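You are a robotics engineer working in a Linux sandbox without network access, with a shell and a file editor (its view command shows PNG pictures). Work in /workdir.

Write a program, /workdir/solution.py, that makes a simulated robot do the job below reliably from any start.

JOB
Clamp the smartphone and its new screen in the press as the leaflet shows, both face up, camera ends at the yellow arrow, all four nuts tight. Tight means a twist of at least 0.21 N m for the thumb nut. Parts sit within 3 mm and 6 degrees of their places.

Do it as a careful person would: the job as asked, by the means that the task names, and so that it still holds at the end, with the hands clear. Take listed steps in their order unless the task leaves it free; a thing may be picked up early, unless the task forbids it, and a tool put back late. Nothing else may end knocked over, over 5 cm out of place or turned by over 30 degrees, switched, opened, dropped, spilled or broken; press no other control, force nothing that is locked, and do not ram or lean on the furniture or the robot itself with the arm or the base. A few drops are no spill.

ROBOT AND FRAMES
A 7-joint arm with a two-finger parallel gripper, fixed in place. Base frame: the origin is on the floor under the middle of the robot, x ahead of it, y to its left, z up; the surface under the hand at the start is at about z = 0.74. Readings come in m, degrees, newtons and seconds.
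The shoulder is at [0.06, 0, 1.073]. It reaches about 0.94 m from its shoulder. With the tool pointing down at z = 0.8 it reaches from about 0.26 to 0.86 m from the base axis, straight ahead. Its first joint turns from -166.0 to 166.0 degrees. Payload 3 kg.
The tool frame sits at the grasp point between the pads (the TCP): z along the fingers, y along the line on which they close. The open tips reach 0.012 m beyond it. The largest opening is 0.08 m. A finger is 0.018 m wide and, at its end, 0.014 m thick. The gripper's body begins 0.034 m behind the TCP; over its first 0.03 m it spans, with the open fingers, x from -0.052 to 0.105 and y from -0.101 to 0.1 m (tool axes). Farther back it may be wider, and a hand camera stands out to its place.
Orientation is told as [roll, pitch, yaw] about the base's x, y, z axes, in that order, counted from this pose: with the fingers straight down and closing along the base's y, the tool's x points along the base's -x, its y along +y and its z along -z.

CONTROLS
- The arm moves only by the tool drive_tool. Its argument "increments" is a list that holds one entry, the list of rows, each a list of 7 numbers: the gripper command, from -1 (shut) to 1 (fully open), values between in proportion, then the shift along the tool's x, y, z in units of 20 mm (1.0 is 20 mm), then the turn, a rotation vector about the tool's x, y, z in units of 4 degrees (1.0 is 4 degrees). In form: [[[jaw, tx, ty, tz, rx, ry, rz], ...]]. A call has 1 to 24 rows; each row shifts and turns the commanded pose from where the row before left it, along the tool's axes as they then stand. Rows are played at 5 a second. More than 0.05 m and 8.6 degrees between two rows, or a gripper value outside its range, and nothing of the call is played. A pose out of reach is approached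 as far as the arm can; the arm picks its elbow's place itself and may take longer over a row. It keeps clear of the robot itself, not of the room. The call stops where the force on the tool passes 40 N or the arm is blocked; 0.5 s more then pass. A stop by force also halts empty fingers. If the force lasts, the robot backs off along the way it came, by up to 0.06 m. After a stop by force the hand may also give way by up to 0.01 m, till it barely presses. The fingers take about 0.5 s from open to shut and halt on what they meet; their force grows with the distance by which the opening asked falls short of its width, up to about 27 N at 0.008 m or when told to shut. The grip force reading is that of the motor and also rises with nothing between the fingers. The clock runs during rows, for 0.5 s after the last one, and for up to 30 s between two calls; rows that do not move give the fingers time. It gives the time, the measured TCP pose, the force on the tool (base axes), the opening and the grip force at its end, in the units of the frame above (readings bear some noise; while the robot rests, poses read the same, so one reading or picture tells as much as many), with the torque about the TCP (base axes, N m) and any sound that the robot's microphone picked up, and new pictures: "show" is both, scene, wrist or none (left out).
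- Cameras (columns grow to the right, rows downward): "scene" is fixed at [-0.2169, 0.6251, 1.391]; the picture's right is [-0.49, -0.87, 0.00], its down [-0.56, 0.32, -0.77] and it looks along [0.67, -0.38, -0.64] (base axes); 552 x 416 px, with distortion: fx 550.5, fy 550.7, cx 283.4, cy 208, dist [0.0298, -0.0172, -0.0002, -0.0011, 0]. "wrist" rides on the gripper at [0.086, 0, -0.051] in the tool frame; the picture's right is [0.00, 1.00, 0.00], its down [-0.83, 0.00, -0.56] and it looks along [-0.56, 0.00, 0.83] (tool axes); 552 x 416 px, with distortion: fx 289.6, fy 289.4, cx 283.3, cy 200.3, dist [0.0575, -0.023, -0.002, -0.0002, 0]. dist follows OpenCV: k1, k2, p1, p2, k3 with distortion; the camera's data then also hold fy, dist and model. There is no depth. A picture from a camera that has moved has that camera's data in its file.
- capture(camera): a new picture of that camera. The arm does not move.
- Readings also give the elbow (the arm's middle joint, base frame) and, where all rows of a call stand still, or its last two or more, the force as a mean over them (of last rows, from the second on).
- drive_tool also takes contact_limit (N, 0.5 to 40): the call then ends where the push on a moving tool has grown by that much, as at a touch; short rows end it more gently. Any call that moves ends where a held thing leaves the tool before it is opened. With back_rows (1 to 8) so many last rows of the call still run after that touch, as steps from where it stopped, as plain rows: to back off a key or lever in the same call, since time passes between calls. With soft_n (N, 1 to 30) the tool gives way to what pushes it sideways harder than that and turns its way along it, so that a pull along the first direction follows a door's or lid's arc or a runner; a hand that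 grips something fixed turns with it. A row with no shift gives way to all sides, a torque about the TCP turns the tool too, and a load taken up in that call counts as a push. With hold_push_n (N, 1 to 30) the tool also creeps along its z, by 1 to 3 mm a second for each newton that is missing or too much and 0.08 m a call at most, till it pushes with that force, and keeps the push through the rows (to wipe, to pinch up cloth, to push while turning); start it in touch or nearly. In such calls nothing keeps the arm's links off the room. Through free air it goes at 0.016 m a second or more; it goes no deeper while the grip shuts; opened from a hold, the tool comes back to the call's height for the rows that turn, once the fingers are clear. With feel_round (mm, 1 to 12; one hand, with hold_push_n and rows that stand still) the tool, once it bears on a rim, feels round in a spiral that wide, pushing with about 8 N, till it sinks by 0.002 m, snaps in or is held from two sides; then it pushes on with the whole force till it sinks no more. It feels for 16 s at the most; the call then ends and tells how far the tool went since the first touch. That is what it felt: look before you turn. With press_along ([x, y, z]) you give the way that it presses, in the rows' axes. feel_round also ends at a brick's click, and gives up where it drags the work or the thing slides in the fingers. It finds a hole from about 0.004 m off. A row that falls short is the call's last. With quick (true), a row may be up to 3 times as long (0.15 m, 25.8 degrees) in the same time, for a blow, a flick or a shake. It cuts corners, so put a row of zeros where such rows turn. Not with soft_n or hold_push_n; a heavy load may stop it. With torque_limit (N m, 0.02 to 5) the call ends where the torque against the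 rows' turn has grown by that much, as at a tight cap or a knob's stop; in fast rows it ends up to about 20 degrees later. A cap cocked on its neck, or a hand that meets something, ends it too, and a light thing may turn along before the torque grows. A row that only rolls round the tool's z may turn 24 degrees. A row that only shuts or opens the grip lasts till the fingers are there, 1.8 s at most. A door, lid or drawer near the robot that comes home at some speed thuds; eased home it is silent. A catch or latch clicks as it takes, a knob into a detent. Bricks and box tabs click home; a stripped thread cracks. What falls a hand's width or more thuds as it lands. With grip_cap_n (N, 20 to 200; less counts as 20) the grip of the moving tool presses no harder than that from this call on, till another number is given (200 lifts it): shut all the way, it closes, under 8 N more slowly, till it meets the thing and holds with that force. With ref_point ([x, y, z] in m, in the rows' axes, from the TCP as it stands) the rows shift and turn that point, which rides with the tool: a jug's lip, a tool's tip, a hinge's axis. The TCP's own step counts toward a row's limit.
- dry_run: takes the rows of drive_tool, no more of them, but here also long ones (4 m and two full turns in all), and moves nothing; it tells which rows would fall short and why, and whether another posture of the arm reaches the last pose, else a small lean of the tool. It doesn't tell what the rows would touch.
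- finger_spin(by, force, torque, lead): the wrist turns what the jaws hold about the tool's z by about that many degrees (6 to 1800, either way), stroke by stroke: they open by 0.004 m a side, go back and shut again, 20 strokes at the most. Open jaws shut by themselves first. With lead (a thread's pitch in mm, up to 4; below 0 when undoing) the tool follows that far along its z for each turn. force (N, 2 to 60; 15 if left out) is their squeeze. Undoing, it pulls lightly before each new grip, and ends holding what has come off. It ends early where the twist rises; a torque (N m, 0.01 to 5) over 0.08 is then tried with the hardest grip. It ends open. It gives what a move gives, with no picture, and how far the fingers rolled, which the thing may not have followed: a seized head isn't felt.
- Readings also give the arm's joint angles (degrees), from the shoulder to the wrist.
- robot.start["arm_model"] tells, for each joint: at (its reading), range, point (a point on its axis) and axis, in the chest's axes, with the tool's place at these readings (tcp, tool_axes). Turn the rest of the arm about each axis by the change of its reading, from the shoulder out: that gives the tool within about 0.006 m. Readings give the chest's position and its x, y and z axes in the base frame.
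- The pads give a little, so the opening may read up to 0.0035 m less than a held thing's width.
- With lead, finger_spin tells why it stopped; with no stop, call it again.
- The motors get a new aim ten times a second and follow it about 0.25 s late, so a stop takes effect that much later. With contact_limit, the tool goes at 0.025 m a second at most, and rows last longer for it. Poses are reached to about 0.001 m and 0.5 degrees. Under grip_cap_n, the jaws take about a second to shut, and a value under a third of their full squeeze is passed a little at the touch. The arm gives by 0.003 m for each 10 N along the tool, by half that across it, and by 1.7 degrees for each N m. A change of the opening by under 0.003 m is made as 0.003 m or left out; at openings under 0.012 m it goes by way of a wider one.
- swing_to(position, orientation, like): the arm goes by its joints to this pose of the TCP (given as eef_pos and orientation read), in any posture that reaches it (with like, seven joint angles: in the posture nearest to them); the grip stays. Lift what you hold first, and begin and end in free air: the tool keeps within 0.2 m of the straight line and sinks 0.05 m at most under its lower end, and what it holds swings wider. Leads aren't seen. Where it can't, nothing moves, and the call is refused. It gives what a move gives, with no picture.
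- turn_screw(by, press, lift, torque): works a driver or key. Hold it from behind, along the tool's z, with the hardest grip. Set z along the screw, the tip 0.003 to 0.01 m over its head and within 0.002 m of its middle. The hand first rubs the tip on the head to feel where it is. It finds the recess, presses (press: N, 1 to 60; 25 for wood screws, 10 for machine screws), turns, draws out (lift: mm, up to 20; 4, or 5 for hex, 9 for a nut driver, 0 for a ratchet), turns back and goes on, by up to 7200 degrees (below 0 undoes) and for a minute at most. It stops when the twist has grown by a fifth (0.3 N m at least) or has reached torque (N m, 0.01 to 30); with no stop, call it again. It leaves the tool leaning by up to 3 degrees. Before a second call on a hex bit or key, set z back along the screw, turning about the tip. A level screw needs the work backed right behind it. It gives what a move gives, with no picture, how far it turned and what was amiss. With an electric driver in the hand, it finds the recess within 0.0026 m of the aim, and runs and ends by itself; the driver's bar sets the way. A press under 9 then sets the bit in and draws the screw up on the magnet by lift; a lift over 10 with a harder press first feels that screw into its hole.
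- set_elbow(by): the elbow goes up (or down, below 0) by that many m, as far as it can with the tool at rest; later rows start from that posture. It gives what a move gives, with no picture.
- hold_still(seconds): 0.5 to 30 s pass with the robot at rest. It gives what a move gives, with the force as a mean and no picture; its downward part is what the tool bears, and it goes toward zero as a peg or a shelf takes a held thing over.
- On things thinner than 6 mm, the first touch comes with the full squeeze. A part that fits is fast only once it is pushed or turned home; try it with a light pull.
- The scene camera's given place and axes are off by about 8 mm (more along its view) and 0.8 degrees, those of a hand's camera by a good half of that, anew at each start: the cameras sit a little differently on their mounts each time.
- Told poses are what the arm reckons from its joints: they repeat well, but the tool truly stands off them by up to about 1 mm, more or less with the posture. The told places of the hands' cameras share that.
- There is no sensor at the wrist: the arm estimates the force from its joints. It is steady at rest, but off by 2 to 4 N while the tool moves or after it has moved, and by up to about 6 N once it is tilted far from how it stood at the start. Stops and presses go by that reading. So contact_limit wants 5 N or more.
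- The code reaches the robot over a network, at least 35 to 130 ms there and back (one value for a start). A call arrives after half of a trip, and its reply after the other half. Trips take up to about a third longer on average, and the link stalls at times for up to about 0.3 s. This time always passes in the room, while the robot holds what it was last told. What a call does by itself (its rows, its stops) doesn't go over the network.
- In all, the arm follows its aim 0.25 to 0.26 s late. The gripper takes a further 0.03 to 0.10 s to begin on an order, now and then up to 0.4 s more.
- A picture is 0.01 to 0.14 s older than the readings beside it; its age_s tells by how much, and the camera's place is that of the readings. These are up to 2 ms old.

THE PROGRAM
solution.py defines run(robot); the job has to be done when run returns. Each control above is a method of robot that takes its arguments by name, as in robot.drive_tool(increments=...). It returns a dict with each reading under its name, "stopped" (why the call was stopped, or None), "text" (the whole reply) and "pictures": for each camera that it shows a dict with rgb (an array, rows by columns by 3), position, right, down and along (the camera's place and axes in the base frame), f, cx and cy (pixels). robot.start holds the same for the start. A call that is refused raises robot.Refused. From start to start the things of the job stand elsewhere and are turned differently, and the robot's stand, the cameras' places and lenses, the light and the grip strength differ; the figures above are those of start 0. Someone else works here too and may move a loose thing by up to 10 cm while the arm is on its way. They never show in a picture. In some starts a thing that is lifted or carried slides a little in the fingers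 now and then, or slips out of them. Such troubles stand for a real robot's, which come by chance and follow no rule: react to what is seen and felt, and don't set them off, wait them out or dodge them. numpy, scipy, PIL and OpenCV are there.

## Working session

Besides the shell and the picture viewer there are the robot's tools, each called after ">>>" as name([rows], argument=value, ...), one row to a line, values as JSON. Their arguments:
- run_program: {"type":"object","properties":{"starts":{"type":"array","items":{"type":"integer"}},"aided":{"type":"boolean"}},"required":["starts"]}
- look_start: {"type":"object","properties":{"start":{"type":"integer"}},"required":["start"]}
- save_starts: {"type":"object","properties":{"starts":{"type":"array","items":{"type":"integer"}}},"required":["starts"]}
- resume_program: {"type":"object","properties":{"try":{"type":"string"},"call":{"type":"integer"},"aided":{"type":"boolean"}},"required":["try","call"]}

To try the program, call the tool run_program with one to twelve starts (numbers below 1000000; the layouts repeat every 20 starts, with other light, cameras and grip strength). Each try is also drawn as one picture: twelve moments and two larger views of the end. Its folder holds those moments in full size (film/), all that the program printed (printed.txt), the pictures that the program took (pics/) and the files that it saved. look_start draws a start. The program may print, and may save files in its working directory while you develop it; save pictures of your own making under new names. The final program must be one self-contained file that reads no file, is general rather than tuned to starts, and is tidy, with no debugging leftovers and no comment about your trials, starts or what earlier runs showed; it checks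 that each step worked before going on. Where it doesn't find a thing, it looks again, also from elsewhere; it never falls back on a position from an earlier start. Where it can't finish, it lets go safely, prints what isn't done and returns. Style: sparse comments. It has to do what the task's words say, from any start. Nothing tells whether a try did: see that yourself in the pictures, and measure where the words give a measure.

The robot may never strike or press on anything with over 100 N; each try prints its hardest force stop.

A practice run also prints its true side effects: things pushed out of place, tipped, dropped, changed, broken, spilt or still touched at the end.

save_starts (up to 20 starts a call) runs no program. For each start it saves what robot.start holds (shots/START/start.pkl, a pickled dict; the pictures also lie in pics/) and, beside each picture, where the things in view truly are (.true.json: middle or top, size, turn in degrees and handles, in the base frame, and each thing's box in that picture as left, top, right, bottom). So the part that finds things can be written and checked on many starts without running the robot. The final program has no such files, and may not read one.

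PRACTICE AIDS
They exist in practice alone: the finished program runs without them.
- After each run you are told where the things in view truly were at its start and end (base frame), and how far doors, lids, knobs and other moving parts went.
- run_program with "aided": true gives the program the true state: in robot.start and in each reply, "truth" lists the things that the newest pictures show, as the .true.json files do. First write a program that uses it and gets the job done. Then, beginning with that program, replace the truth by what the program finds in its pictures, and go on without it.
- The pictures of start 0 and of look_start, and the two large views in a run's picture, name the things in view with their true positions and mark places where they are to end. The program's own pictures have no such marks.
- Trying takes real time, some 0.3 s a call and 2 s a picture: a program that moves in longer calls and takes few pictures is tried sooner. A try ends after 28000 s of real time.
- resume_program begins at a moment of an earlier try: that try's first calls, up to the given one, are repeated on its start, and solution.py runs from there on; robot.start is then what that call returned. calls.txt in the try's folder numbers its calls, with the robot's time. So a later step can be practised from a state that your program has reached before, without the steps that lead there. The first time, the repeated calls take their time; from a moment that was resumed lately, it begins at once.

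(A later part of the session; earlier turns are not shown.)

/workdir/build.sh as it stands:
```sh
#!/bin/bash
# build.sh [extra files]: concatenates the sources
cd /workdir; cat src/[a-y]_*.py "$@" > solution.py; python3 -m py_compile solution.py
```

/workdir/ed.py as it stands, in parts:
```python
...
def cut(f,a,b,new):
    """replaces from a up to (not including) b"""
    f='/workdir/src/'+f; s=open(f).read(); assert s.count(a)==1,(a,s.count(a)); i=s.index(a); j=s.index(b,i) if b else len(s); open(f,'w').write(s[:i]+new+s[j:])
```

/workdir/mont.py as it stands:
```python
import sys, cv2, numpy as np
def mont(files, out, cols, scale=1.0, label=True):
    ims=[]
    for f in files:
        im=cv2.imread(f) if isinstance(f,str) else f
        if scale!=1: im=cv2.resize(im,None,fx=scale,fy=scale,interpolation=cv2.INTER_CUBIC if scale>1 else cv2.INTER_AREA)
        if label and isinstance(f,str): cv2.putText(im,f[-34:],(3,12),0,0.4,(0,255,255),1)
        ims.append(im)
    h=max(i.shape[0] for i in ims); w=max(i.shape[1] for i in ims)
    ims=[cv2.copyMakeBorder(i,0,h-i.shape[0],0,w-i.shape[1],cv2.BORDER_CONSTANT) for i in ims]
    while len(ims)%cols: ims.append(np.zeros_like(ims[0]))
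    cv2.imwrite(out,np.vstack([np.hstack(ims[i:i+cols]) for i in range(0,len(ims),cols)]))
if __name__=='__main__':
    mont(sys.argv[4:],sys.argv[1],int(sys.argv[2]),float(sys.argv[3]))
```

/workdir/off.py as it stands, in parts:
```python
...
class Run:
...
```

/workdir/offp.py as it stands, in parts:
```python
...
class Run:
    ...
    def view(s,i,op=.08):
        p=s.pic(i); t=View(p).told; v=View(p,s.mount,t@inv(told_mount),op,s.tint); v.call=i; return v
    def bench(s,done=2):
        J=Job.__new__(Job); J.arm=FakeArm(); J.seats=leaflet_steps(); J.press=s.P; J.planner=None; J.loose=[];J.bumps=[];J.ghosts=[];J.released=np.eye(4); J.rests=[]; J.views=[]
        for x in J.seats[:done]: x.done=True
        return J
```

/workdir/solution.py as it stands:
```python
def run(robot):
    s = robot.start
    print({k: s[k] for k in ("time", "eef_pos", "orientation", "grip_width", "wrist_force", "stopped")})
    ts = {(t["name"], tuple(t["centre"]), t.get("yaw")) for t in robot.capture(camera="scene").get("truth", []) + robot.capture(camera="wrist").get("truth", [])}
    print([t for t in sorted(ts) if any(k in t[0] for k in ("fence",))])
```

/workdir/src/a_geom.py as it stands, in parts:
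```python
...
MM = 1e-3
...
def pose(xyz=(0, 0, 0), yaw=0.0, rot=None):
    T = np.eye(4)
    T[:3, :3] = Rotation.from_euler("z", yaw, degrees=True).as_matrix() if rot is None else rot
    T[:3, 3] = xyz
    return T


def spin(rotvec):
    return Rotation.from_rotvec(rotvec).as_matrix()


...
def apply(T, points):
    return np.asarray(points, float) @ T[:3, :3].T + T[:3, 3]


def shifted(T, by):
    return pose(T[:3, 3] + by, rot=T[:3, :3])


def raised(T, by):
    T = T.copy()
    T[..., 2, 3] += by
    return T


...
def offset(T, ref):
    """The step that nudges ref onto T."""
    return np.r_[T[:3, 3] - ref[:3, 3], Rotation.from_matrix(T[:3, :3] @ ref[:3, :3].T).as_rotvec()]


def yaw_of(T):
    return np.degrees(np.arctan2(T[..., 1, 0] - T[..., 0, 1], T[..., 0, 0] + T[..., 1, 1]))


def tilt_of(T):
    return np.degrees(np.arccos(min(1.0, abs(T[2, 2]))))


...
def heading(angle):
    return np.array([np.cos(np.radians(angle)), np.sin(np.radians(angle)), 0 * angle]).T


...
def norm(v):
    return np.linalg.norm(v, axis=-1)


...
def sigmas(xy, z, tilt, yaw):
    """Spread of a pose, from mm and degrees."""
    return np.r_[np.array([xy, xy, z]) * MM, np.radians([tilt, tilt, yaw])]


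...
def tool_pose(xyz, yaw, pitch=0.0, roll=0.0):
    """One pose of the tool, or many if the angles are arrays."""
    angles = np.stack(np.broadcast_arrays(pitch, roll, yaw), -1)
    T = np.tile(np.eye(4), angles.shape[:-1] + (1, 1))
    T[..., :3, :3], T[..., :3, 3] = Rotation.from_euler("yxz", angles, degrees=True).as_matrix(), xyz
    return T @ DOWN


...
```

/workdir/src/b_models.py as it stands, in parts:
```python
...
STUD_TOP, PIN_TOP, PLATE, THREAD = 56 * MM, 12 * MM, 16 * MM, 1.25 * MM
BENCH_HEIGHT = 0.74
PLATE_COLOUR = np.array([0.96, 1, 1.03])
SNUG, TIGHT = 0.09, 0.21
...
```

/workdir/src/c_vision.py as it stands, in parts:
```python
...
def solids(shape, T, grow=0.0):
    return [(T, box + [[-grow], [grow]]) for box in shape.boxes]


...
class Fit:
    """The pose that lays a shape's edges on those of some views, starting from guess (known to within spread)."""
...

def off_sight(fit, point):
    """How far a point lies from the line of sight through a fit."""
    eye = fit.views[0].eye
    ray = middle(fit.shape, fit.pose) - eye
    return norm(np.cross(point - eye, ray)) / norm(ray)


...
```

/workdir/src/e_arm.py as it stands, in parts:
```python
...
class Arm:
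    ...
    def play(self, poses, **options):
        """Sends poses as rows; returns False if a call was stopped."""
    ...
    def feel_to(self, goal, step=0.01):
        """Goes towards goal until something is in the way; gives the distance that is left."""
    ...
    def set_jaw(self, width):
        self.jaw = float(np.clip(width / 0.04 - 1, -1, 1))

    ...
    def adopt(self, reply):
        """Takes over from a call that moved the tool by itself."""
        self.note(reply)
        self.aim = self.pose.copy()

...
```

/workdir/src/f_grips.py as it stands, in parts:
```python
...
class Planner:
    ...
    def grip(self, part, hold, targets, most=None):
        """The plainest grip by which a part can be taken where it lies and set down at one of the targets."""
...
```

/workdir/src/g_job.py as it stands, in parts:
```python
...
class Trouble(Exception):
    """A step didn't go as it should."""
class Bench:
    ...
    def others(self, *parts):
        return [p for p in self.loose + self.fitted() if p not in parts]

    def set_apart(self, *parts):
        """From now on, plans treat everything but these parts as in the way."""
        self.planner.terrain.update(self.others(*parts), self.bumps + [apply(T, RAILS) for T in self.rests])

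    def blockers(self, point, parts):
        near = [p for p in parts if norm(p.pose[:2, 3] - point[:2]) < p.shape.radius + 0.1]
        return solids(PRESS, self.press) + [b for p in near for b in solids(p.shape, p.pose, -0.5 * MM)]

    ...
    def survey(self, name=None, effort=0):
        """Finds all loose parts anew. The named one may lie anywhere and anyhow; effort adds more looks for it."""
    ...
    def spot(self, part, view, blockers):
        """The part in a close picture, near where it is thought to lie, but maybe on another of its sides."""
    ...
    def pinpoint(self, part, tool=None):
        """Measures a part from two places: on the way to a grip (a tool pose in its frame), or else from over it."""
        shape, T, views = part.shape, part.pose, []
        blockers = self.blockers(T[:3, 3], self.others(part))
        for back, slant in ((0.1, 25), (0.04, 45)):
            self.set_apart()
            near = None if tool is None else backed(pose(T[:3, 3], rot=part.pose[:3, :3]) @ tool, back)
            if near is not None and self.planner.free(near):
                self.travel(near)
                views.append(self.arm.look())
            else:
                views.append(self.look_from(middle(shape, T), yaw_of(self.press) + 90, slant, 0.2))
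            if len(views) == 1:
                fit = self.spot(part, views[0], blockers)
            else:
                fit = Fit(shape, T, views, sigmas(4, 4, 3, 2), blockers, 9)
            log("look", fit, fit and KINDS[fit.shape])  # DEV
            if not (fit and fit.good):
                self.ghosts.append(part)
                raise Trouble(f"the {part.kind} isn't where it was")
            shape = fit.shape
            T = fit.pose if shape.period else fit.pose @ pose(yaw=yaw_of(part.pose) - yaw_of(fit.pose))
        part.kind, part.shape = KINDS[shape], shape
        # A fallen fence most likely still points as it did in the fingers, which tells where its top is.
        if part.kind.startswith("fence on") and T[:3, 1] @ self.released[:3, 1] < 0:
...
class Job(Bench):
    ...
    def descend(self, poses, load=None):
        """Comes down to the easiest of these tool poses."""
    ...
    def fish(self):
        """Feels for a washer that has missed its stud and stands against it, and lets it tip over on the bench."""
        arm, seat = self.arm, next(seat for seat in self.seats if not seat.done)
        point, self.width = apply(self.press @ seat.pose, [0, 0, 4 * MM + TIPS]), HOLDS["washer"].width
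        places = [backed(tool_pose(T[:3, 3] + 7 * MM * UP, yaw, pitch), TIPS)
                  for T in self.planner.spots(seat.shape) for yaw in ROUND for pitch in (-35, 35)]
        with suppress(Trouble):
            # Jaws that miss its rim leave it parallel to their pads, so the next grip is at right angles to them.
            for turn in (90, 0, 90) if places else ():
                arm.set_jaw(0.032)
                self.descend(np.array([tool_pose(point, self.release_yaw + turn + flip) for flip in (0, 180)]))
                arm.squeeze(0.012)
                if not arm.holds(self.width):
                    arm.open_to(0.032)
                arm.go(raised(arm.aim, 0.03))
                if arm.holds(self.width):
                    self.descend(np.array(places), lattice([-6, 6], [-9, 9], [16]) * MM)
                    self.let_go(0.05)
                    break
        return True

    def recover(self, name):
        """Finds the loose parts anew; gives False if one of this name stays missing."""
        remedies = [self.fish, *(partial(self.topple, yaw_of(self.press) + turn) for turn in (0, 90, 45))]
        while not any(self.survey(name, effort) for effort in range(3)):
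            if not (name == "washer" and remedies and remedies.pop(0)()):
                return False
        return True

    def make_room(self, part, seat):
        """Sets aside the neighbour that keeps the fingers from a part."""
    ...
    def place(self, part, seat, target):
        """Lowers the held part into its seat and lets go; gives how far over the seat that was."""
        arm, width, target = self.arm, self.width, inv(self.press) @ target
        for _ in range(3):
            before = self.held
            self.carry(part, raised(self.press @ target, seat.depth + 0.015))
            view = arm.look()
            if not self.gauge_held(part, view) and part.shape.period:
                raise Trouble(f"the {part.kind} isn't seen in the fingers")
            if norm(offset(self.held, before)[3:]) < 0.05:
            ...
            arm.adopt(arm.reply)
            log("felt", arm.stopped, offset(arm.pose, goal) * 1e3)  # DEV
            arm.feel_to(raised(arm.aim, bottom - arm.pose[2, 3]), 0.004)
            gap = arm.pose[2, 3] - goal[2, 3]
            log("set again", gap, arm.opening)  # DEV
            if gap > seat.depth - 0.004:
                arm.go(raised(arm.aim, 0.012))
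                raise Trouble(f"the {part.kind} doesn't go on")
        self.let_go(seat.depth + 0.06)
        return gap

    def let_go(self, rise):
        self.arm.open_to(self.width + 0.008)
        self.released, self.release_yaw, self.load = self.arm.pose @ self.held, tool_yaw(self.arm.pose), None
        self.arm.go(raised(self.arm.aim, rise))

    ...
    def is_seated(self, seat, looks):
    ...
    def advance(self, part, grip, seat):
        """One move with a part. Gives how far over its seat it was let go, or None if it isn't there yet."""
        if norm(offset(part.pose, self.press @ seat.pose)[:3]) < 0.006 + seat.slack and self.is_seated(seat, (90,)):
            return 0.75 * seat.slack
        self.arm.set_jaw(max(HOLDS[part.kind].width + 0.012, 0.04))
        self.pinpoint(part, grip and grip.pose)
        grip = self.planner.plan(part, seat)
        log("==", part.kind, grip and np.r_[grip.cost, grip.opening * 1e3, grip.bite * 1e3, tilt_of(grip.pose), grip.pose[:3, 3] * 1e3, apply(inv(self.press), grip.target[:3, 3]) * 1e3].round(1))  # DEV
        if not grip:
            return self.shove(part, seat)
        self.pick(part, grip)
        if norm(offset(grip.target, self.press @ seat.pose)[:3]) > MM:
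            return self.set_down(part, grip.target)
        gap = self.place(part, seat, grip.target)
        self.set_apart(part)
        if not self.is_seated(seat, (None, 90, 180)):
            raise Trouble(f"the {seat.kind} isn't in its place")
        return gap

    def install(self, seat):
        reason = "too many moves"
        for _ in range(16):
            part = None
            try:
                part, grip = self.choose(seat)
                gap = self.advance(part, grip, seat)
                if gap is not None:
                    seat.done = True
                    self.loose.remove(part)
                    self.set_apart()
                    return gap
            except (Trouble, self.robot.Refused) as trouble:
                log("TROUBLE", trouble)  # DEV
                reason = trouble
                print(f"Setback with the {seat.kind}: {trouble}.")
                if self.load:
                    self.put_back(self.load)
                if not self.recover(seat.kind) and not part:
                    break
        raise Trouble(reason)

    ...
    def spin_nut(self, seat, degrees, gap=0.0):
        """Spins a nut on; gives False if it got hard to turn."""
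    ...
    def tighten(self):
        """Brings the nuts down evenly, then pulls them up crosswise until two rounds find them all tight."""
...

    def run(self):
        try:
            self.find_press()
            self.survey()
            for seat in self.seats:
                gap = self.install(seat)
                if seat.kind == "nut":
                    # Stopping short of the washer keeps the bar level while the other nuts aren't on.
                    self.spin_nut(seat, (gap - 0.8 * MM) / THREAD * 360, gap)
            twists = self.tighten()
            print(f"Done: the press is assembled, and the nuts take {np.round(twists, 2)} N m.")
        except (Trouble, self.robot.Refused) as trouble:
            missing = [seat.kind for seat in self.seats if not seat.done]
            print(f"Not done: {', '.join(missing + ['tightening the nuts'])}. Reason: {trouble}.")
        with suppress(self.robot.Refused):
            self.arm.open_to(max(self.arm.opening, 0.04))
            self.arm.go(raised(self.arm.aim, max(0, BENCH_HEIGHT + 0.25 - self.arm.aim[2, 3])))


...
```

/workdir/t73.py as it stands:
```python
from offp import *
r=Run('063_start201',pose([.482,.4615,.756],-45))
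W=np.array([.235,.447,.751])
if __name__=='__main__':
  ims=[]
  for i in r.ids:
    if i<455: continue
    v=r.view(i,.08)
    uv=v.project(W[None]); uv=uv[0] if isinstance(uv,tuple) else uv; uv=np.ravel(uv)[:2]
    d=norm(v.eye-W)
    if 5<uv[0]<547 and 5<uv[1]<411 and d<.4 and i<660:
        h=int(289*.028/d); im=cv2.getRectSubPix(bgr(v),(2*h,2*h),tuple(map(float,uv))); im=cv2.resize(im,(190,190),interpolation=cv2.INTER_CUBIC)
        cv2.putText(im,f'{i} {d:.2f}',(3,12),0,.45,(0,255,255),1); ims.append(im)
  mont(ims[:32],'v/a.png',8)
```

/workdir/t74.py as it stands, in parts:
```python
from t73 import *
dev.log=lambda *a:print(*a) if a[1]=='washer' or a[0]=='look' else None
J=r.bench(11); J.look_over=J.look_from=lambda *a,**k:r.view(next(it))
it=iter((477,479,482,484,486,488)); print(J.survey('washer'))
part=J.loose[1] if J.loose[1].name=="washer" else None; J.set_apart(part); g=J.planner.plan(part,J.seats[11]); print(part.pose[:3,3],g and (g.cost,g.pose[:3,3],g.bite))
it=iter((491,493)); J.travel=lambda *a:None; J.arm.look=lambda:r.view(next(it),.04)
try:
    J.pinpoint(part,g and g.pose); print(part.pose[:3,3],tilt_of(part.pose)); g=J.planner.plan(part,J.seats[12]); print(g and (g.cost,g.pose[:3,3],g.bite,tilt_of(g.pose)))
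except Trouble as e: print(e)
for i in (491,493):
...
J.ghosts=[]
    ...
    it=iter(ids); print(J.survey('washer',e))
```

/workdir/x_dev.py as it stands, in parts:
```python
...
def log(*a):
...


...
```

View /workdir/v/a.png

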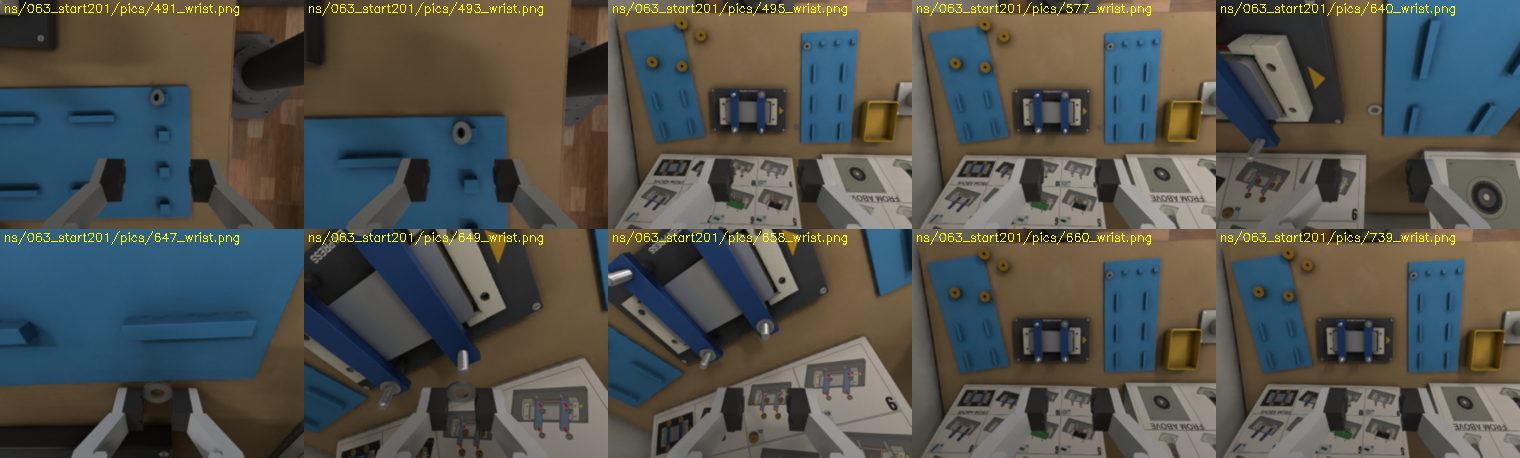

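```bash
cd /workdir && cp -r src src_bak6 && cat ed.py && python3 - <<'E'
from ed import *
G='src/g_job.py'
import os
def S(f,a,b):
    s=open(f).read(); assert s.count(a)==1,(s.count(a),a); open(f,'w').write(s.replace(a,b))
S(G,'''                fit = Fit(shape, T, views, sigmas(4, 4, 3, 2), blockers, 9)
''','''                fit = seen_twice(shape, T, views, blockers)
''')
S('src/c_vision.py','''def off_sight(fit, point):''','''def seen_twice(shape, guess, views, blockers):
    """A fit in two views. The guess comes from the first, so other distances from there are tried as well."""
    ray = guess[:3, 3] - views[0].eye
    fit, *others = [Fit(shape, shifted(guess, farther * ray / norm(ray)), views, sigmas(4, 4, 3, 2), blockers, 9)
                    for farther in (0, -0.003, 0.003)]
    other = max(others, key=lambda f: f.support)
    return other if other.support > fit.support + 0.08 else fit


def off_sight(fit, point):''')
S(G,'''        remedies = [self.fish, *(partial(self.topple, yaw_of(self.press) + turn) for turn in (0, 90, 45))]
        while not any(self.survey(name, effort) for effort in range(3)):
            if not (name == "washer" and remedies and remedies.pop(0)()):
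                return False
        return True
''','''        remedies = [self.fish, *(partial(self.topple, yaw_of(self.press) + turn) for turn in (0, 90, 45))]
        remedies = iter(remedies * (name == "washer") + [self.reconsider])
        while not any(self.survey(name, effort) for effort in range(3)):
            if not any(remedy() for remedy in remedies):
                return False
        return True
''')
S(G,'''    def recover(self, name):''','''    def reconsider(self):
        """Gives the sightings that were taken for false another chance."""
        ghosts, self.ghosts = self.ghosts, []
        return bool(ghosts)

    def recover(self, name):''')
# fixed first spin
S(G,'''        """Lowers the held part into its seat and lets go; gives how far over the seat that was."""''','''        """Lowers the held part into its seat and lets go."""''')
S(G,'''        self.let_go(seat.depth + 0.06)
        return gap
''','''        self.let_go(seat.depth + 0.06)
''')
S(G,'''        """One move with a part. Gives how far over its seat it was let go, or None if it isn't there yet."""''','''        """One move with a part; gives True once it is in its seat."""''')
S(G,'''            return 0.75 * seat.slack
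''','''            return True
''')
S(G,'''        gap = self.place(part, seat, grip.target)
''','''        self.place(part, seat, grip.target)
''')
S(G,'''isn't in its place")
        return gap
''','''isn't in its place")
        return True
''')
S(G,'''                gap = self.advance(part, grip, seat)
                if gap is not None:
''','''                if self.advance(part, grip, seat):
''')
S(G,'''                    self.set_apart()
                    return gap
''','''                    self.set_apart()
                    return
''')
S(G,'''    def run(self):
        try:
''','''    def check_fence(self, seat):
        """Pushes a fence down again if it has ridden up on its pins."""
        arm, asides = self.arm, [0, -0.018, 0.018]
        while not self.is_seated(seat, (90, 180)):
            if not asides:
                seat.done = False
                raise Trouble("a fence has left its place")
            point = apply(self.press @ seat.pose, [-2.5 * MM, asides.pop(0), seat.shape.height - MM + TIPS])
            arm.set_jaw(0)
            self.descend(np.array([tool_pose(point, yaw_of(self.press) + turn) for turn in (0, 180)]))
            arm.go(raised(arm.aim, 0.05))

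    def run(self):
        twists = None
        try:
''')
S(G,'''                gap = self.install(seat)
''','''                self.install(seat)
''')
S(G,'''self.spin_nut(seat, (gap - 0.8 * MM) / THREAD * 360, gap)
            twists = self.tighten()
''','''self.spin_nut(seat, (FREE_RUN - 0.8 * MM) / THREAD * 360, FREE_RUN)
            twists = self.tighten()
            self.arm.go(raised(self.arm.aim, 0.04))
            for seat in self.seats[:2]:
                self.check_fence(seat)
''')
S(G,'''            missing = [seat.kind for seat in self.seats if not seat.done]
            print(f"Not done: {', '.join(missing + ['tightening the nuts'])}. Reason: {trouble}.")''','''            missing = [seat.kind for seat in self.seats if not seat.done] + ["tightening the nuts"] * (twists is None)
            print(f"Not done: {', '.join(missing)}. Reason: {trouble}.")''')
S('src/b_models.py','''BENCH_HEIGHT = 0.74
''','''# From where a nut meets its thread down to its washer.
FREE_RUN = 6.2 * MM
BENCH_HEIGHT = 0.74
''')
E
python3 t74.py | head -8; grep -n "def tool_pose" -A12 src/a_geom.py
```

```text
def sub(f,a,b):
    f='/workdir/src/'+f; s=open(f).read(); assert s.count(a)==1,(f,a,s.count(a)); open(f,'w').write(s.replace(a,b))
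def cut(f,a,b,new):
    """replaces from a up to (not including) b"""
    f='/workdir/src/'+f; s=open(f).read(); assert s.count(a)==1,(a,s.count(a)); i=s.index(a); j=s.index(b,i) if b else len(s); open(f,'w').write(s[:i]+new+s[j:])
6 [-0.999  3.054  1.176  2.194 -5.08  -0.589] [0.482 0.461 0.755] -45.17926856256072
found washer <[415.4 604.4 742.2] yaw -45.2 tilt 2.0 sup 0.91 shown 1.00 paint 1.00>
found washer <[234.9 447.9 747.8] yaw -45.3 tilt 24.6 sup 0.76 shown 1.00 paint 1.00>
True
[0.235 0.448 0.748] (np.float64(4.134642756479698), array([-0.003,  0.003,  0.008]), np.float64(0.004931743173056713))
look <[235.8 447.2 747.3] yaw -41.0 tilt 33.0 sup 0.77 shown 1.00 paint 1.00> washer
look <[235.8 447.3 748. ] yaw -45.4 tilt 33.3 sup 0.52 shown 1.00 paint 1.00> washer
the washer isn't where it was
102:def tool_pose(xyz, yaw, pitch=0.0, roll=0.0):
103-    """One pose of the tool, or many if the angles are arrays."""
104-    angles = np.stack(np.broadcast_arrays(pitch, roll, yaw), -1)
105-    T = np.tile(np.eye(4), angles.shape[:-1] + (1, 1))
106-    T[..., :3, :3], T[..., :3, 3] = Rotation.from_euler("yxz", angles, degrees=True).as_matrix(), xyz
107-    return T @ DOWN
108-
109-
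110-def tool_yaw(T):
111-    return yaw_of(T @ DOWN)
112-
113-
114-def read_pose(reading):
```

```bash
cd /workdir && cat > t75.py <<'E'
from t73 import *
s=SHAPES['washer']; V=[r.view(i,.04) for i in (491,493)]
J=r.bench(11); J.look_over=J.look_from=lambda *a,**k:r.view(next(it))
it=iter((477,479,482,484,486,488)); J.survey('washer'); part=J.loose[1]
bl=J.blockers(part.pose[:3,3],J.others(part)); f=J.spot(part,V[0],bl); print(f,f.pose[:3,2])
ray=f.pose[:3,3]-V[0].eye; ray/=norm(ray); print(ray)
for d in (0,-.003,.003):
  for reach in (9,4):
    g=Fit(s,shifted(f.pose,d*ray),V,sigmas(4,4,3,2),bl,reach); print(d,reach,g,g.pose[:3,2])
T=pose([.235,.447,.750],rot=spin(heading(115)*np.radians(30))); g=Fit(s,T,V,sigmas(4,4,10,2),bl,9); print(g,g.pose[:3,2])
E
python3 t75.py
```

```text
6 [-0.999  3.054  1.176  2.194 -5.08  -0.589] [0.482 0.461 0.755] -45.17926856256072
<[235.8 447.2 747.3] yaw -41.0 tilt 33.0 sup 0.77 shown 1.00 paint 1.00> [-0.471 -0.273  0.839]
[ 0.042 -0.023 -0.999]
0 9 <[235.8 447.3 747.9] yaw -41.0 tilt 33.4 sup 0.53 shown 1.00 paint 1.00> [-0.465 -0.295  0.835]
0 4 <[235.8 447.3 747.9] yaw -41.0 tilt 33.4 sup 0.52 shown 1.00 paint 1.00> [-0.464 -0.296  0.835]
-0.003 9 <[235.8 447.3 748.1] yaw -41.0 tilt 33.6 sup 0.52 shown 1.00 paint 1.00> [-0.466 -0.297  0.833]
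-0.003 4 <[235.8 447.3 748.1] yaw -41.0 tilt 33.5 sup 0.52 shown 1.00 paint 1.00> [-0.466 -0.296  0.834]
0.003 9 <[235.8 447.3 747.7] yaw -41.0 tilt 33.3 sup 0.52 shown 1.00 paint 1.00> [-0.463 -0.296  0.835]
0.003 4 <[235.8 447.3 747.7] yaw -41.0 tilt 33.4 sup 0.52 shown 1.00 paint 1.00> [-0.464 -0.296  0.835]
<[234.1 446.3 749.7] yaw -1.5 tilt 32.8 sup 0.76 shown 1.00 paint 1.00> [0.445 0.308 0.841]
```

```bash
cd /workdir && python3 - <<'E'
from ed import *
cut('c_vision.py','def seen_twice(','def off_sight(','''def seen_twice(shape, guess, views, blockers):
    """A fit in two views. The guess comes from the first, where the opposite lean looks much the same."""
    top = apply(guess, [0, 0, shape.face])
    R = spin((top - views[0].eye) / norm(top - views[0].eye) * np.pi) @ guess[:3, :3] @ spin(UP * np.pi)
    fit, other = (Fit(shape, T, views, sigmas(4, 4, 3, 2), blockers, 9)
                  for T in (guess, pose(top - R[:, 2] * shape.face, rot=R)))
    return other if other.support > fit.support + 0.08 and tilt_of(other.pose) < 45 else fit


''')
E
python3 t74.py | head -8
cat > t76.py <<'E'
# does the mirrored start ever displace a good fit in logged runs?
from off import *
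n=ch=0
for run in sys.argv[1:]:
    R=Run(run)
    for a,b in zip(R.F,R.F[1:]):
        if a[1]==b[1]=='look' and len(b[4])==2 and len(a[4])==1:
            s=SHAPES[b[2]]; V=[R.view(v[0]) for v in b[4]]; bl=solids(PRESS,R.press)
            f=Fit(s,a[3],V,sigmas(4,4,3,2),bl,9); g=seen_twice(s,a[3],V,bl); n+=1
            if not np.allclose(f.pose,g.pose): ch+=1; print(run,b[0],b[2],f,g)
print(n,ch)
E
python3 t76.py 062_start181 062_start183 062_start188 053_start153 053_start154 053_start163 053_start164 053_start165 053_start166 053_start167 053_start168 052_start150 052_start151 052_start152 052_start155
```

```text
6 [-0.999  3.054  1.176  2.194 -5.08  -0.589] [0.482 0.461 0.755] -45.17926856256072
found washer <[415.4 604.4 742.2] yaw -45.2 tilt 2.0 sup 0.91 shown 1.00 paint 1.00>
found washer <[234.9 447.9 747.8] yaw -45.3 tilt 24.6 sup 0.76 shown 1.00 paint 1.00>
True
[0.235 0.448 0.748] (np.float64(4.134642756479698), array([-0.003,  0.003,  0.008]), np.float64(0.004931743173056713))
look <[235.8 447.2 747.3] yaw -41.0 tilt 33.0 sup 0.77 shown 1.00 paint 1.00> washer
look <[234.1 446.3 749.6] yaw -46.7 tilt 32.5 sup 0.75 shown 1.00 paint 1.00> washer
[0.234 0.446 0.75 ] 32.49433967461667
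276 0
```

```bash
cd /workdir && python3 t74.py | sed -n 9p; cat > mkst.py <<'E'
# state for a resume from an unlogged run: mkst.py RUN x y done
from offp import *
r=Run(sys.argv[1],pose([float(sys.argv[2]),float(sys.argv[3]),.756],-45))
open('x_st.py','w').write(f'''

def made(robot):
    J = Job(robot); arm = J.arm; arm.set_jaw(arm.opening)
    J.press, arm.mount, arm.tint = np.array({r.P.tolist()}), np.array({r.mount.tolist()}), np.array({r.tint.tolist()})
    for s in J.seats[:{sys.argv[4]}]: s.done = True
    return J


def truth(J, name):
    ts = J.robot.capture(camera="wrist").get("truth", []) + J.robot.capture(camera="scene").get("truth", [])
    return sorted({{tuple(t["centre"]) for t in ts if name in t["name"]}})
''')
E
python3 mkst.py 063_start203 .376 .4265 17; cat > x_t4.py <<'E'


def dev_main(robot):
    J = made(robot); arm = J.arm
    arm.go(raised(arm.aim, 0.15)); J.survey(); print(truth(J, "fence"))
    d = Job.descend
    def descend(s, *a): d(s, *a); print("pushed", apply(inv(J.press), arm.pose[:3, 3]) * 1e3, arm.stopped, truth(J, "fence"))
    Job.descend = descend
    for seat in J.seats[:2]: J.check_fence(seat)
E
./build.sh x_dev.py x_st.py x_t4.py
```

```text
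(np.float64(0.8071584407540763), array([-0.   , -0.004,  0.01 ]), np.float64(0.004441434437379991), np.float64(0.0))
6 [-7.21  -3.649  3.059 -3.919  1.015 -0.125] [0.376 0.426 0.756] -44.82850249126255
```

>>> resume_program(try="063_start203", call=802, aided=true)

```text
start 203: the program ran to its end; ended at 1784 s after 58 calls; force stops 0; side effects: none; picture: runs/066_start203/film.png
truly, at the start (base frame, m): end fence middle [0.176, 0.376, 0.75], turned -22.0 degrees; end fence middle [0.339, 0.227, 0.75], turned -38.0 degrees; red silicone pad middle [0.251, 0.641, 0.753], turned -46.0 degrees; open smartphone middle [0.187, 0.579, 0.754], turned -46.0 degrees; new screen middle [0.122, 0.518, 0.752], turned -46.0 degrees; green foam pad middle [0.589, 0.306, 0.753], turned -45.0 degrees; pressure block middle [0.526, 0.243, 0.755], turned -45.0 degrees; clamp bar middle [0.262, 0.4, 0.745], turned -144.0 degrees; clamp bar middle [0.246, 0.285, 0.745], turned 99.0 degrees; washer middle [0.019, 0.507, 0.752], turned -46.0 degrees; washer middle [0.048, 0.477, 0.752], turned -46.0 degrees; washer middle [0.077, 0.446, 0.752], turned -46.0 degrees; washer middle [0.106, 0.416, 0.752], turned -46.0 degrees; thumb nut middle [0.469, 0.202, 0.751], turned 82.0 degrees; thumb nut middle [0.531, 0.148, 0.751], turned -148.0 degrees; thumb nut middle [0.407, 0.188, 0.751], turned 70.0 degrees
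truly, at the end (base frame, m): end fence middle [0.327, 0.475, 0.774], turned 135.0 degrees; pressure block middle [0.376, 0.427, 0.775], turned -45.0 degrees; clamp bar middle [0.403, 0.4, 0.784], turned 135.0 degrees; clamp bar middle [0.35, 0.453, 0.784], turned 136.0 degrees; thumb nut middle [0.314, 0.417, 0.798], turned 26.0 degrees; thumb nut middle [0.384, 0.488, 0.798], turned -117.0 degrees; thumb nut middle [0.368, 0.364, 0.798], turned 154.0 degrees; parts mat middle [0.16, 0.554, 0.745], turned -47.0 degrees; leaflet middle [0.568, 0.557, 0.873], turned -46.0 degrees; scrap tray middle [0.125, 0.719, 0.754], turned -45.0 degrees; parts mat middle [0.5, 0.217, 0.745], turned -45.0 degrees; collar nut middle [0.008, 0.744, 0.856], turned -45.0 degrees; steel barrel middle [0.008, 0.744, 0.896], turned -45.0 degrees; leaflet middle [0.233, 0.906, 0.873], turned -45.0 degrees
[(0.327, 0.474, 0.775), (0.423, 0.379, 0.766)]
pushed [-74.04  -0.6   40.74] stopped in row 3: the force on the tool changed by as much as was asked; the commanded pose now lies on the row's line, as far along as the tool got [(0.327, 0.475, 0.774), (0.423, 0.379, 0.766)]
pushed [-74.23 -17.85  40.74] stopped in row 3: the force on the tool changed by as much as was asked; the commanded pose now lies on the row's line, as far along as the tool got [(0.327, 0.475, 0.774)]
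pushed [-75.19  18.    40.14] stopped in row 3: the force on the tool changed by as much as was asked; the commanded pose now lies on the row's line, as far along as the tool got [(0.327, 0.475, 0.774), (0.423, 0.379, 0.766)]
Traceback (most recent call last):
  File "solution.py", line 1873, in run
    dev_main(Rec(robot))
    ~~~~~~~~^^^^^^^^^^^^
  File "solution.py", line 1903, in dev_main
    for seat in J.seats[:2]: J.check_fence(seat)
                             ~~~~~~~~~~~~~^^^^^^
  File "solution.py", line 1800, in check_fence
    raise Trouble("a fence has left its place")
<run_path>.Trouble: a fence has left its place

troubles: []
calls 59 real 80 robot 1784.0
```

```bash
cd /workdir; cat runs/066_start203/dev.txt | cut -c1-200 | head -12; P=runs/066_start203/pics; ls $P | grep wrist.png | tr '\n' ' '; python3 mont.py v/a.png 2 1.3 $(ls $P/*wrist.png | sed -n '9,12p')
```

```text
16 elbow [0.2022, 0.138, 1.3329] [53.5, 23.4, -22.7, 96.0, 0.4, 95.5, -15.3] f reach, approached as far as the arm can: row 1 chest position: [0.0, -0.0002, 1.073] chest axes: [[1.0, 0.0, 0.0], [0.0, 
18 seated <[326.6 474.5 756.7] yaw -43.6 tilt 1.0 sup 0.17 shown 1.00 paint 1.00> [ 1.31 -1.77  0.52 15.4  -8.1  20.84]
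20 seated <[327.9 477.6 753.9] yaw -48.4 tilt 1.2 sup 0.21 shown 1.00 paint 0.92> [  2.67   1.28  -2.29  10.8  -17.92 -63.08]
32 seated <[326.1 474.1 757. ] yaw -43.9 tilt 0.3 sup 0.21 shown 1.00 paint 1.00> [ 0.87 -2.19  0.88 -5.65 -0.51 16.35]
34 seated <[325.7 475.9 755.1] yaw -46.8 tilt 0.6 sup 0.20 shown 1.00 paint 0.92> [  0.42  -0.4   -1.07  -1.73 -11.02 -33.63]
46 seated <[325.9 474.3 757.7] yaw -44.1 tilt 0.3 sup 0.21 shown 1.00 paint 1.00> [ 0.61 -1.96  1.53 -6.01  0.55 11.92]
48 seated <[327.6 477.6 754.7] yaw -46.9 tilt 1.7 sup 0.24 shown 1.00 paint 0.95> [  2.35   1.31  -1.47  -9.77 -27.18 -36.19]
56 seated <[326.1 474.4 757.1] yaw -43.9 tilt 0.6 sup 0.20 shown 1.00 paint 1.00> [ 0.84 -1.9   0.9  -2.17 -9.63 16.72]
58 seated <[325.2 476.7 755.7] yaw -46.0 tilt 0.7 sup 0.18 shown 1.00 paint 0.95> [ -0.1    0.4   -0.49  -1.04 -11.57 -20.25]
58 Traceback (most recent call last):
  File "solution.py", line 1873, in run
    dev_main(Rec(robot))
862_wrist.png 865_wrist.png 867_wrist.png 870_wrist.png 872_wrist.png 874_wrist.png 875_wrist.png 879_wrist.png 881_wrist.png 889_wrist.png 893_wrist.png 895_wrist.png 903_wrist.png 907_wrist.png 909_wrist.png 913_wrist.png 917_wrist.png 919_wrist.png 
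```

View /workdir/v/a.png

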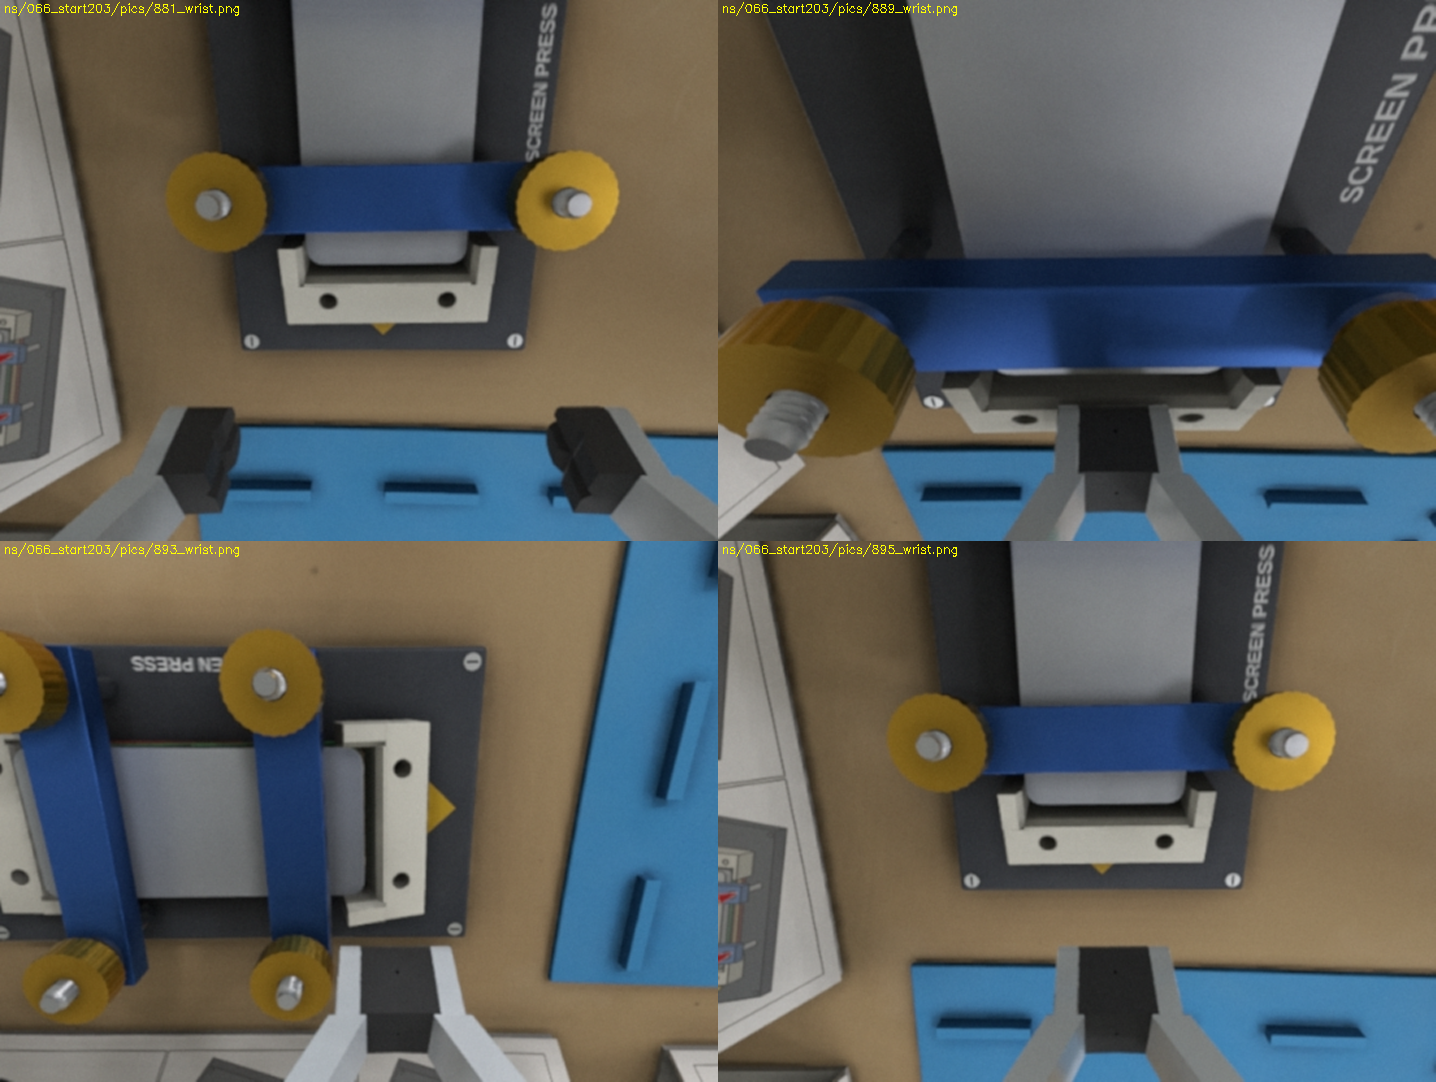

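```bash
cd /workdir && cat > t77.py <<'E'
from offp import *
r=Run('063_start203',pose([.376,.4265,.756],-45)); r.R='runs/066_start203/pics/'
V=[r.view(i,0.08) for i in (879,881,893)]; s=SHAPES['fence']
fs=[Fit(s,r.P@pose([-.072+x,0,z],rot=spin([0,np.radians(a),0])),V,sigmas(3,3,8,3),solids(PRESS,r.P),9) for a in (-10,-20,-30) for z in (.005,.009) for x in (-.002,.002)]
f=max(fs,key=lambda f:f.support); print(f,offset(inv(r.P)@f.pose,np.eye(4))*1e3)
E
python3 t77.py
python3 - <<'E'
from ed import *
cut('g_job.py','    def check_fence(','    def run(self)','''    def check_fence(self, seat):
        """A fence that has ridden up on its pins jams there; it is pushed upright from behind, and then down."""
        arm, T, asides = self.arm, self.press @ seat.pose, [0, -18, 18]
        while not self.is_seated(seat, (90, 180)):
            if not asides:
                seat.done = False
                raise Trouble("a fence has left its place")
            y = asides.pop(0)
            arm.set_jaw(0)
            for x, z, push in ((-33, 12, 15), (-2.5, 19, 0)):
                point = apply(T, np.array([x, y, z]) * MM + TIPS * UP)
                self.descend(np.array([tool_pose(point, yaw_of(T) + turn) for turn in (0, 180)]))
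                if push:
                    arm.feel_to(shifted(arm.aim, push * MM * T[:3, 0]), 0.002)
                    log("side", apply(inv(T), arm.pose[:3, 3]) * 1e3, arm.stopped, arm.reply["wrist_force"], truth(self, "fence"))  # DEV
                    arm.go(shifted(arm.aim, -0.004 * T[:3, 0]))
                arm.go(raised(arm.aim, 0.05))

''')
E
./build.sh x_dev.py x_st.py x_t4.py
```

```text
6 [-7.21  -3.649  3.059 -3.919  1.015 -0.125] [0.376 0.426 0.756] -44.82850249126255
<[325.1 476.6 764.7] yaw -44.2 tilt 11.6 sup 0.59 shown 1.00 paint 1.00> [ -72.35     0.146    8.534    2.942 -203.21    11.251]
```

>>> resume_program(try="063_start203", call=802, aided=true)

```text
start 203: the program ran to its end; ended at 1808 s after 83 calls; force stops 0; side effects: none; picture: runs/067_start203/film.png
truly, at the start (base frame, m): end fence middle [0.176, 0.376, 0.75], turned -22.0 degrees; end fence middle [0.339, 0.227, 0.75], turned -38.0 degrees; red silicone pad middle [0.251, 0.641, 0.753], turned -46.0 degrees; open smartphone middle [0.187, 0.579, 0.754], turned -46.0 degrees; new screen middle [0.122, 0.518, 0.752], turned -46.0 degrees; green foam pad middle [0.589, 0.306, 0.753], turned -45.0 degrees; pressure block middle [0.526, 0.243, 0.755], turned -45.0 degrees; clamp bar middle [0.262, 0.4, 0.745], turned -144.0 degrees; clamp bar middle [0.246, 0.285, 0.745], turned 99.0 degrees; washer middle [0.019, 0.507, 0.752], turned -46.0 degrees; washer middle [0.048, 0.477, 0.752], turned -46.0 degrees; washer middle [0.077, 0.446, 0.752], turned -46.0 degrees; washer middle [0.106, 0.416, 0.752], turned -46.0 degrees; thumb nut middle [0.469, 0.202, 0.751], turned 82.0 degrees; thumb nut middle [0.531, 0.148, 0.751], turned -148.0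 degrees; thumb nut middle [0.407, 0.188, 0.751], turned 70.0 degrees
truly, at the end (base frame, m): end fence middle [0.328, 0.473, 0.775], turned 135.0 degrees; pressure block middle [0.376, 0.427, 0.775], turned -45.0 degrees; clamp bar middle [0.403, 0.4, 0.784], turned 135.0 degrees; clamp bar middle [0.35, 0.453, 0.784], turned 136.0 degrees; thumb nut middle [0.314, 0.417, 0.798], turned 26.0 degrees; thumb nut middle [0.384, 0.488, 0.798], turned -117.0 degrees; thumb nut middle [0.368, 0.364, 0.798], turned 155.0 degrees; parts mat middle [0.16, 0.554, 0.745], turned -47.0 degrees; leaflet middle [0.568, 0.557, 0.873], turned -46.0 degrees; scrap tray middle [0.125, 0.719, 0.754], turned -45.0 degrees; parts mat middle [0.5, 0.217, 0.745], turned -45.0 degrees; collar nut middle [0.008, 0.744, 0.856], turned -45.0 degrees; steel barrel middle [0.008, 0.744, 0.896], turned -45.0 degrees; leaflet middle [0.233, 0.906, 0.873], turned -45.0 degrees
[(0.327, 0.474, 0.775), (0.423, 0.379, 0.766)]
pushed [-105.01    0.49   24.14] None [(0.327, 0.474, 0.775), (0.423, 0.379, 0.766)]
pushed [-74.89   0.11  41.14] stopped in row 3: the force on the tool changed by as much as was asked; the commanded pose now lies on the row's line, as far along as the tool got [(0.327, 0.474, 0.775)]
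pushed [-104.71  -17.12   23.34] None [(0.327, 0.474, 0.775)]
pushed [-74.24 -18.13  41.54] stopped in row 3: the force on the tool changed by as much as was asked; the commanded pose now lies on the row's line, as far along as the tool got [(0.328, 0.474, 0.775)]
pushed [-105.17   18.24   22.94] None [(0.328, 0.474, 0.775), (0.423, 0.379, 0.766)]
pushed [-75.05  18.15  41.54] stopped in row 3: the force on the tool changed by as much as was asked; the commanded pose now lies on the row's line, as far along as the tool got [(0.328, 0.473, 0.775), (0.423, 0.379, 0.766)]
Traceback (most recent call last):
  File "solution.py", line 1879, in run
    dev_main(Rec(robot))
    ~~~~~~~~^^^^^^^^^^^^
  File "solution.py", line 1909, in dev_main
    for seat in J.seats[:2]: J.check_fence(seat)
                             ~~~~~~~~~~~~~^^^^^^
  File "solution.py", line 1800, in check_fence
    raise Trouble("a fence has left its place")
<run_path>.Trouble: a fence has left its place

troubles: []
calls 84 real 131 robot 1808.3
```

```bash
cd /workdir && grep side runs/067_start203/dev.txt | cut -c1-90,190-300; P=runs/067_start203/pics; python3 mont.py v/a.png 2 1.2 $(ls $P/*wrist.png | tail -2); cat >> t77.py <<'E'
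r.R='runs/067_start203/pics/'; ids=sorted(int(f.split('/')[-1][:3]) for f in glob.glob(r.R+'*wrist.png'))
V=[r.view(i,0.0) for i in ids[-2:]]
fs=[Fit(s,r.P@pose([-.072+x,0,z],rot=spin([0,np.radians(a),0])),V,sigmas(3,3,8,3),solids(PRESS,r.P),9) for a in (0,-10,-20) for z in (.005,.009) for x in (-.002,.002)]
f=max(fs,key=lambda f:f.support); print(f,offset(inv(r.P)@f.pose,np.eye(4))*1e3)
E
python3 t77.py
```

```text
29 side [-21.34   0.52  23.84] stopped in row 9: the force on the tool changed by as much 9, -0.1] [(0.328, 0.474, 0.775)]
52 side [-20.48 -17.51  24.04] stopped in row 9: the force on the tool changed by as much , -1.3] [(0.328, 0.473, 0.775)]
71 side [-19.73  17.91  24.24] None [-0.9, 2.4, 1.0] [(0.328, 0.473, 0.776), (0.423, 0.379
6 [-7.21  -3.649  3.059 -3.919  1.015 -0.125] [0.376 0.426 0.756] -44.82850249126255
<[325.1 476.6 764.7] yaw -44.2 tilt 11.6 sup 0.59 shown 1.00 paint 1.00> [ -72.35     0.146    8.534    2.942 -203.21    11.251]
<[325.3 476.4 765.9] yaw -44.4 tilt 4.7 sup 0.83 shown 1.00 paint 1.00> [-72.06    0.088   9.785  -1.052 -82.492   7.911]
```

View /workdir/v/a.png

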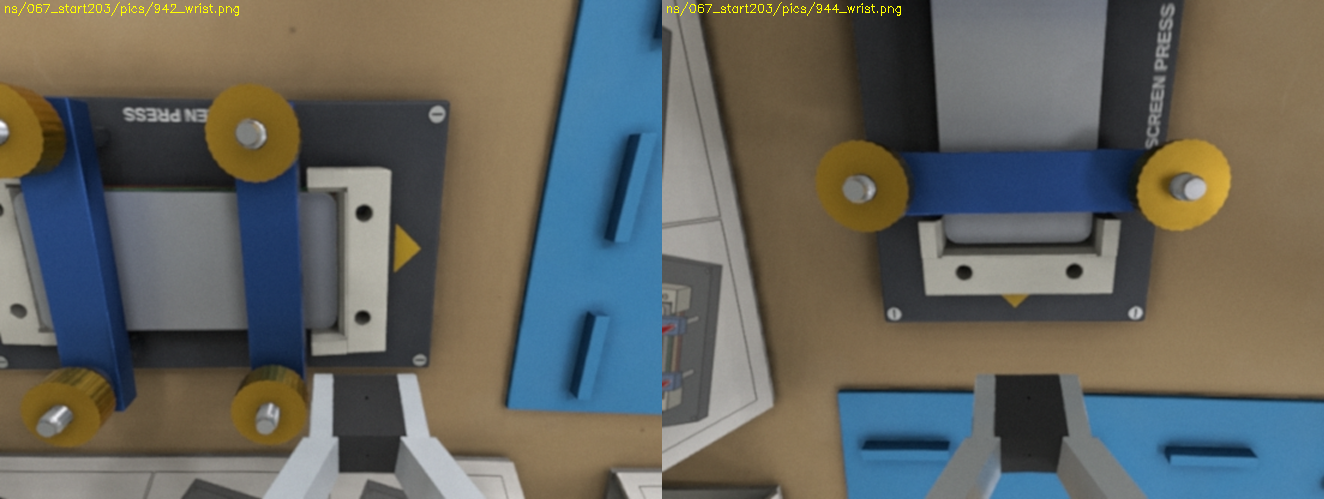

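```bash
cd /workdir && cat > x_t4.py <<'E'


def dev_main(robot):
    J = made(robot); arm = J.arm
    arm.go(raised(arm.aim, 0.15)); J.survey(); print(truth(J, "fence"))
    T = J.press @ J.seats[0].pose
    def tell(w): print(w, apply(inv(T), arm.pose[:3, 3]) * 1e3, (arm.stopped or "")[:90], arm.reply["wrist_force"], truth(J, "fence")[0], truth(J, "phone"))
    arm.set_jaw(0)
    J.descend(np.array([tool_pose(apply(T, [-2.5 * MM, 0, .019 + TIPS]), yaw_of(T) + turn) for turn in (0, 180)])); tell("down")
    for n, back in ((12, 0), (12, .003), (22, 0), (22, .003)):
        if apply(inv(T), arm.pose[:3, 3])[2] < .034: break
        arm.play([shifted(arm.aim, -back * k / 6 * T[:3, 0]) for k in range(1, 7)], hold_push_n=n); arm.adopt(arm.reply); tell((n, back))
    arm.go(raised(arm.aim, .05)); tell("up")
E
./build.sh x_dev.py x_st.py x_t4.py
```

```text
(no output)
```

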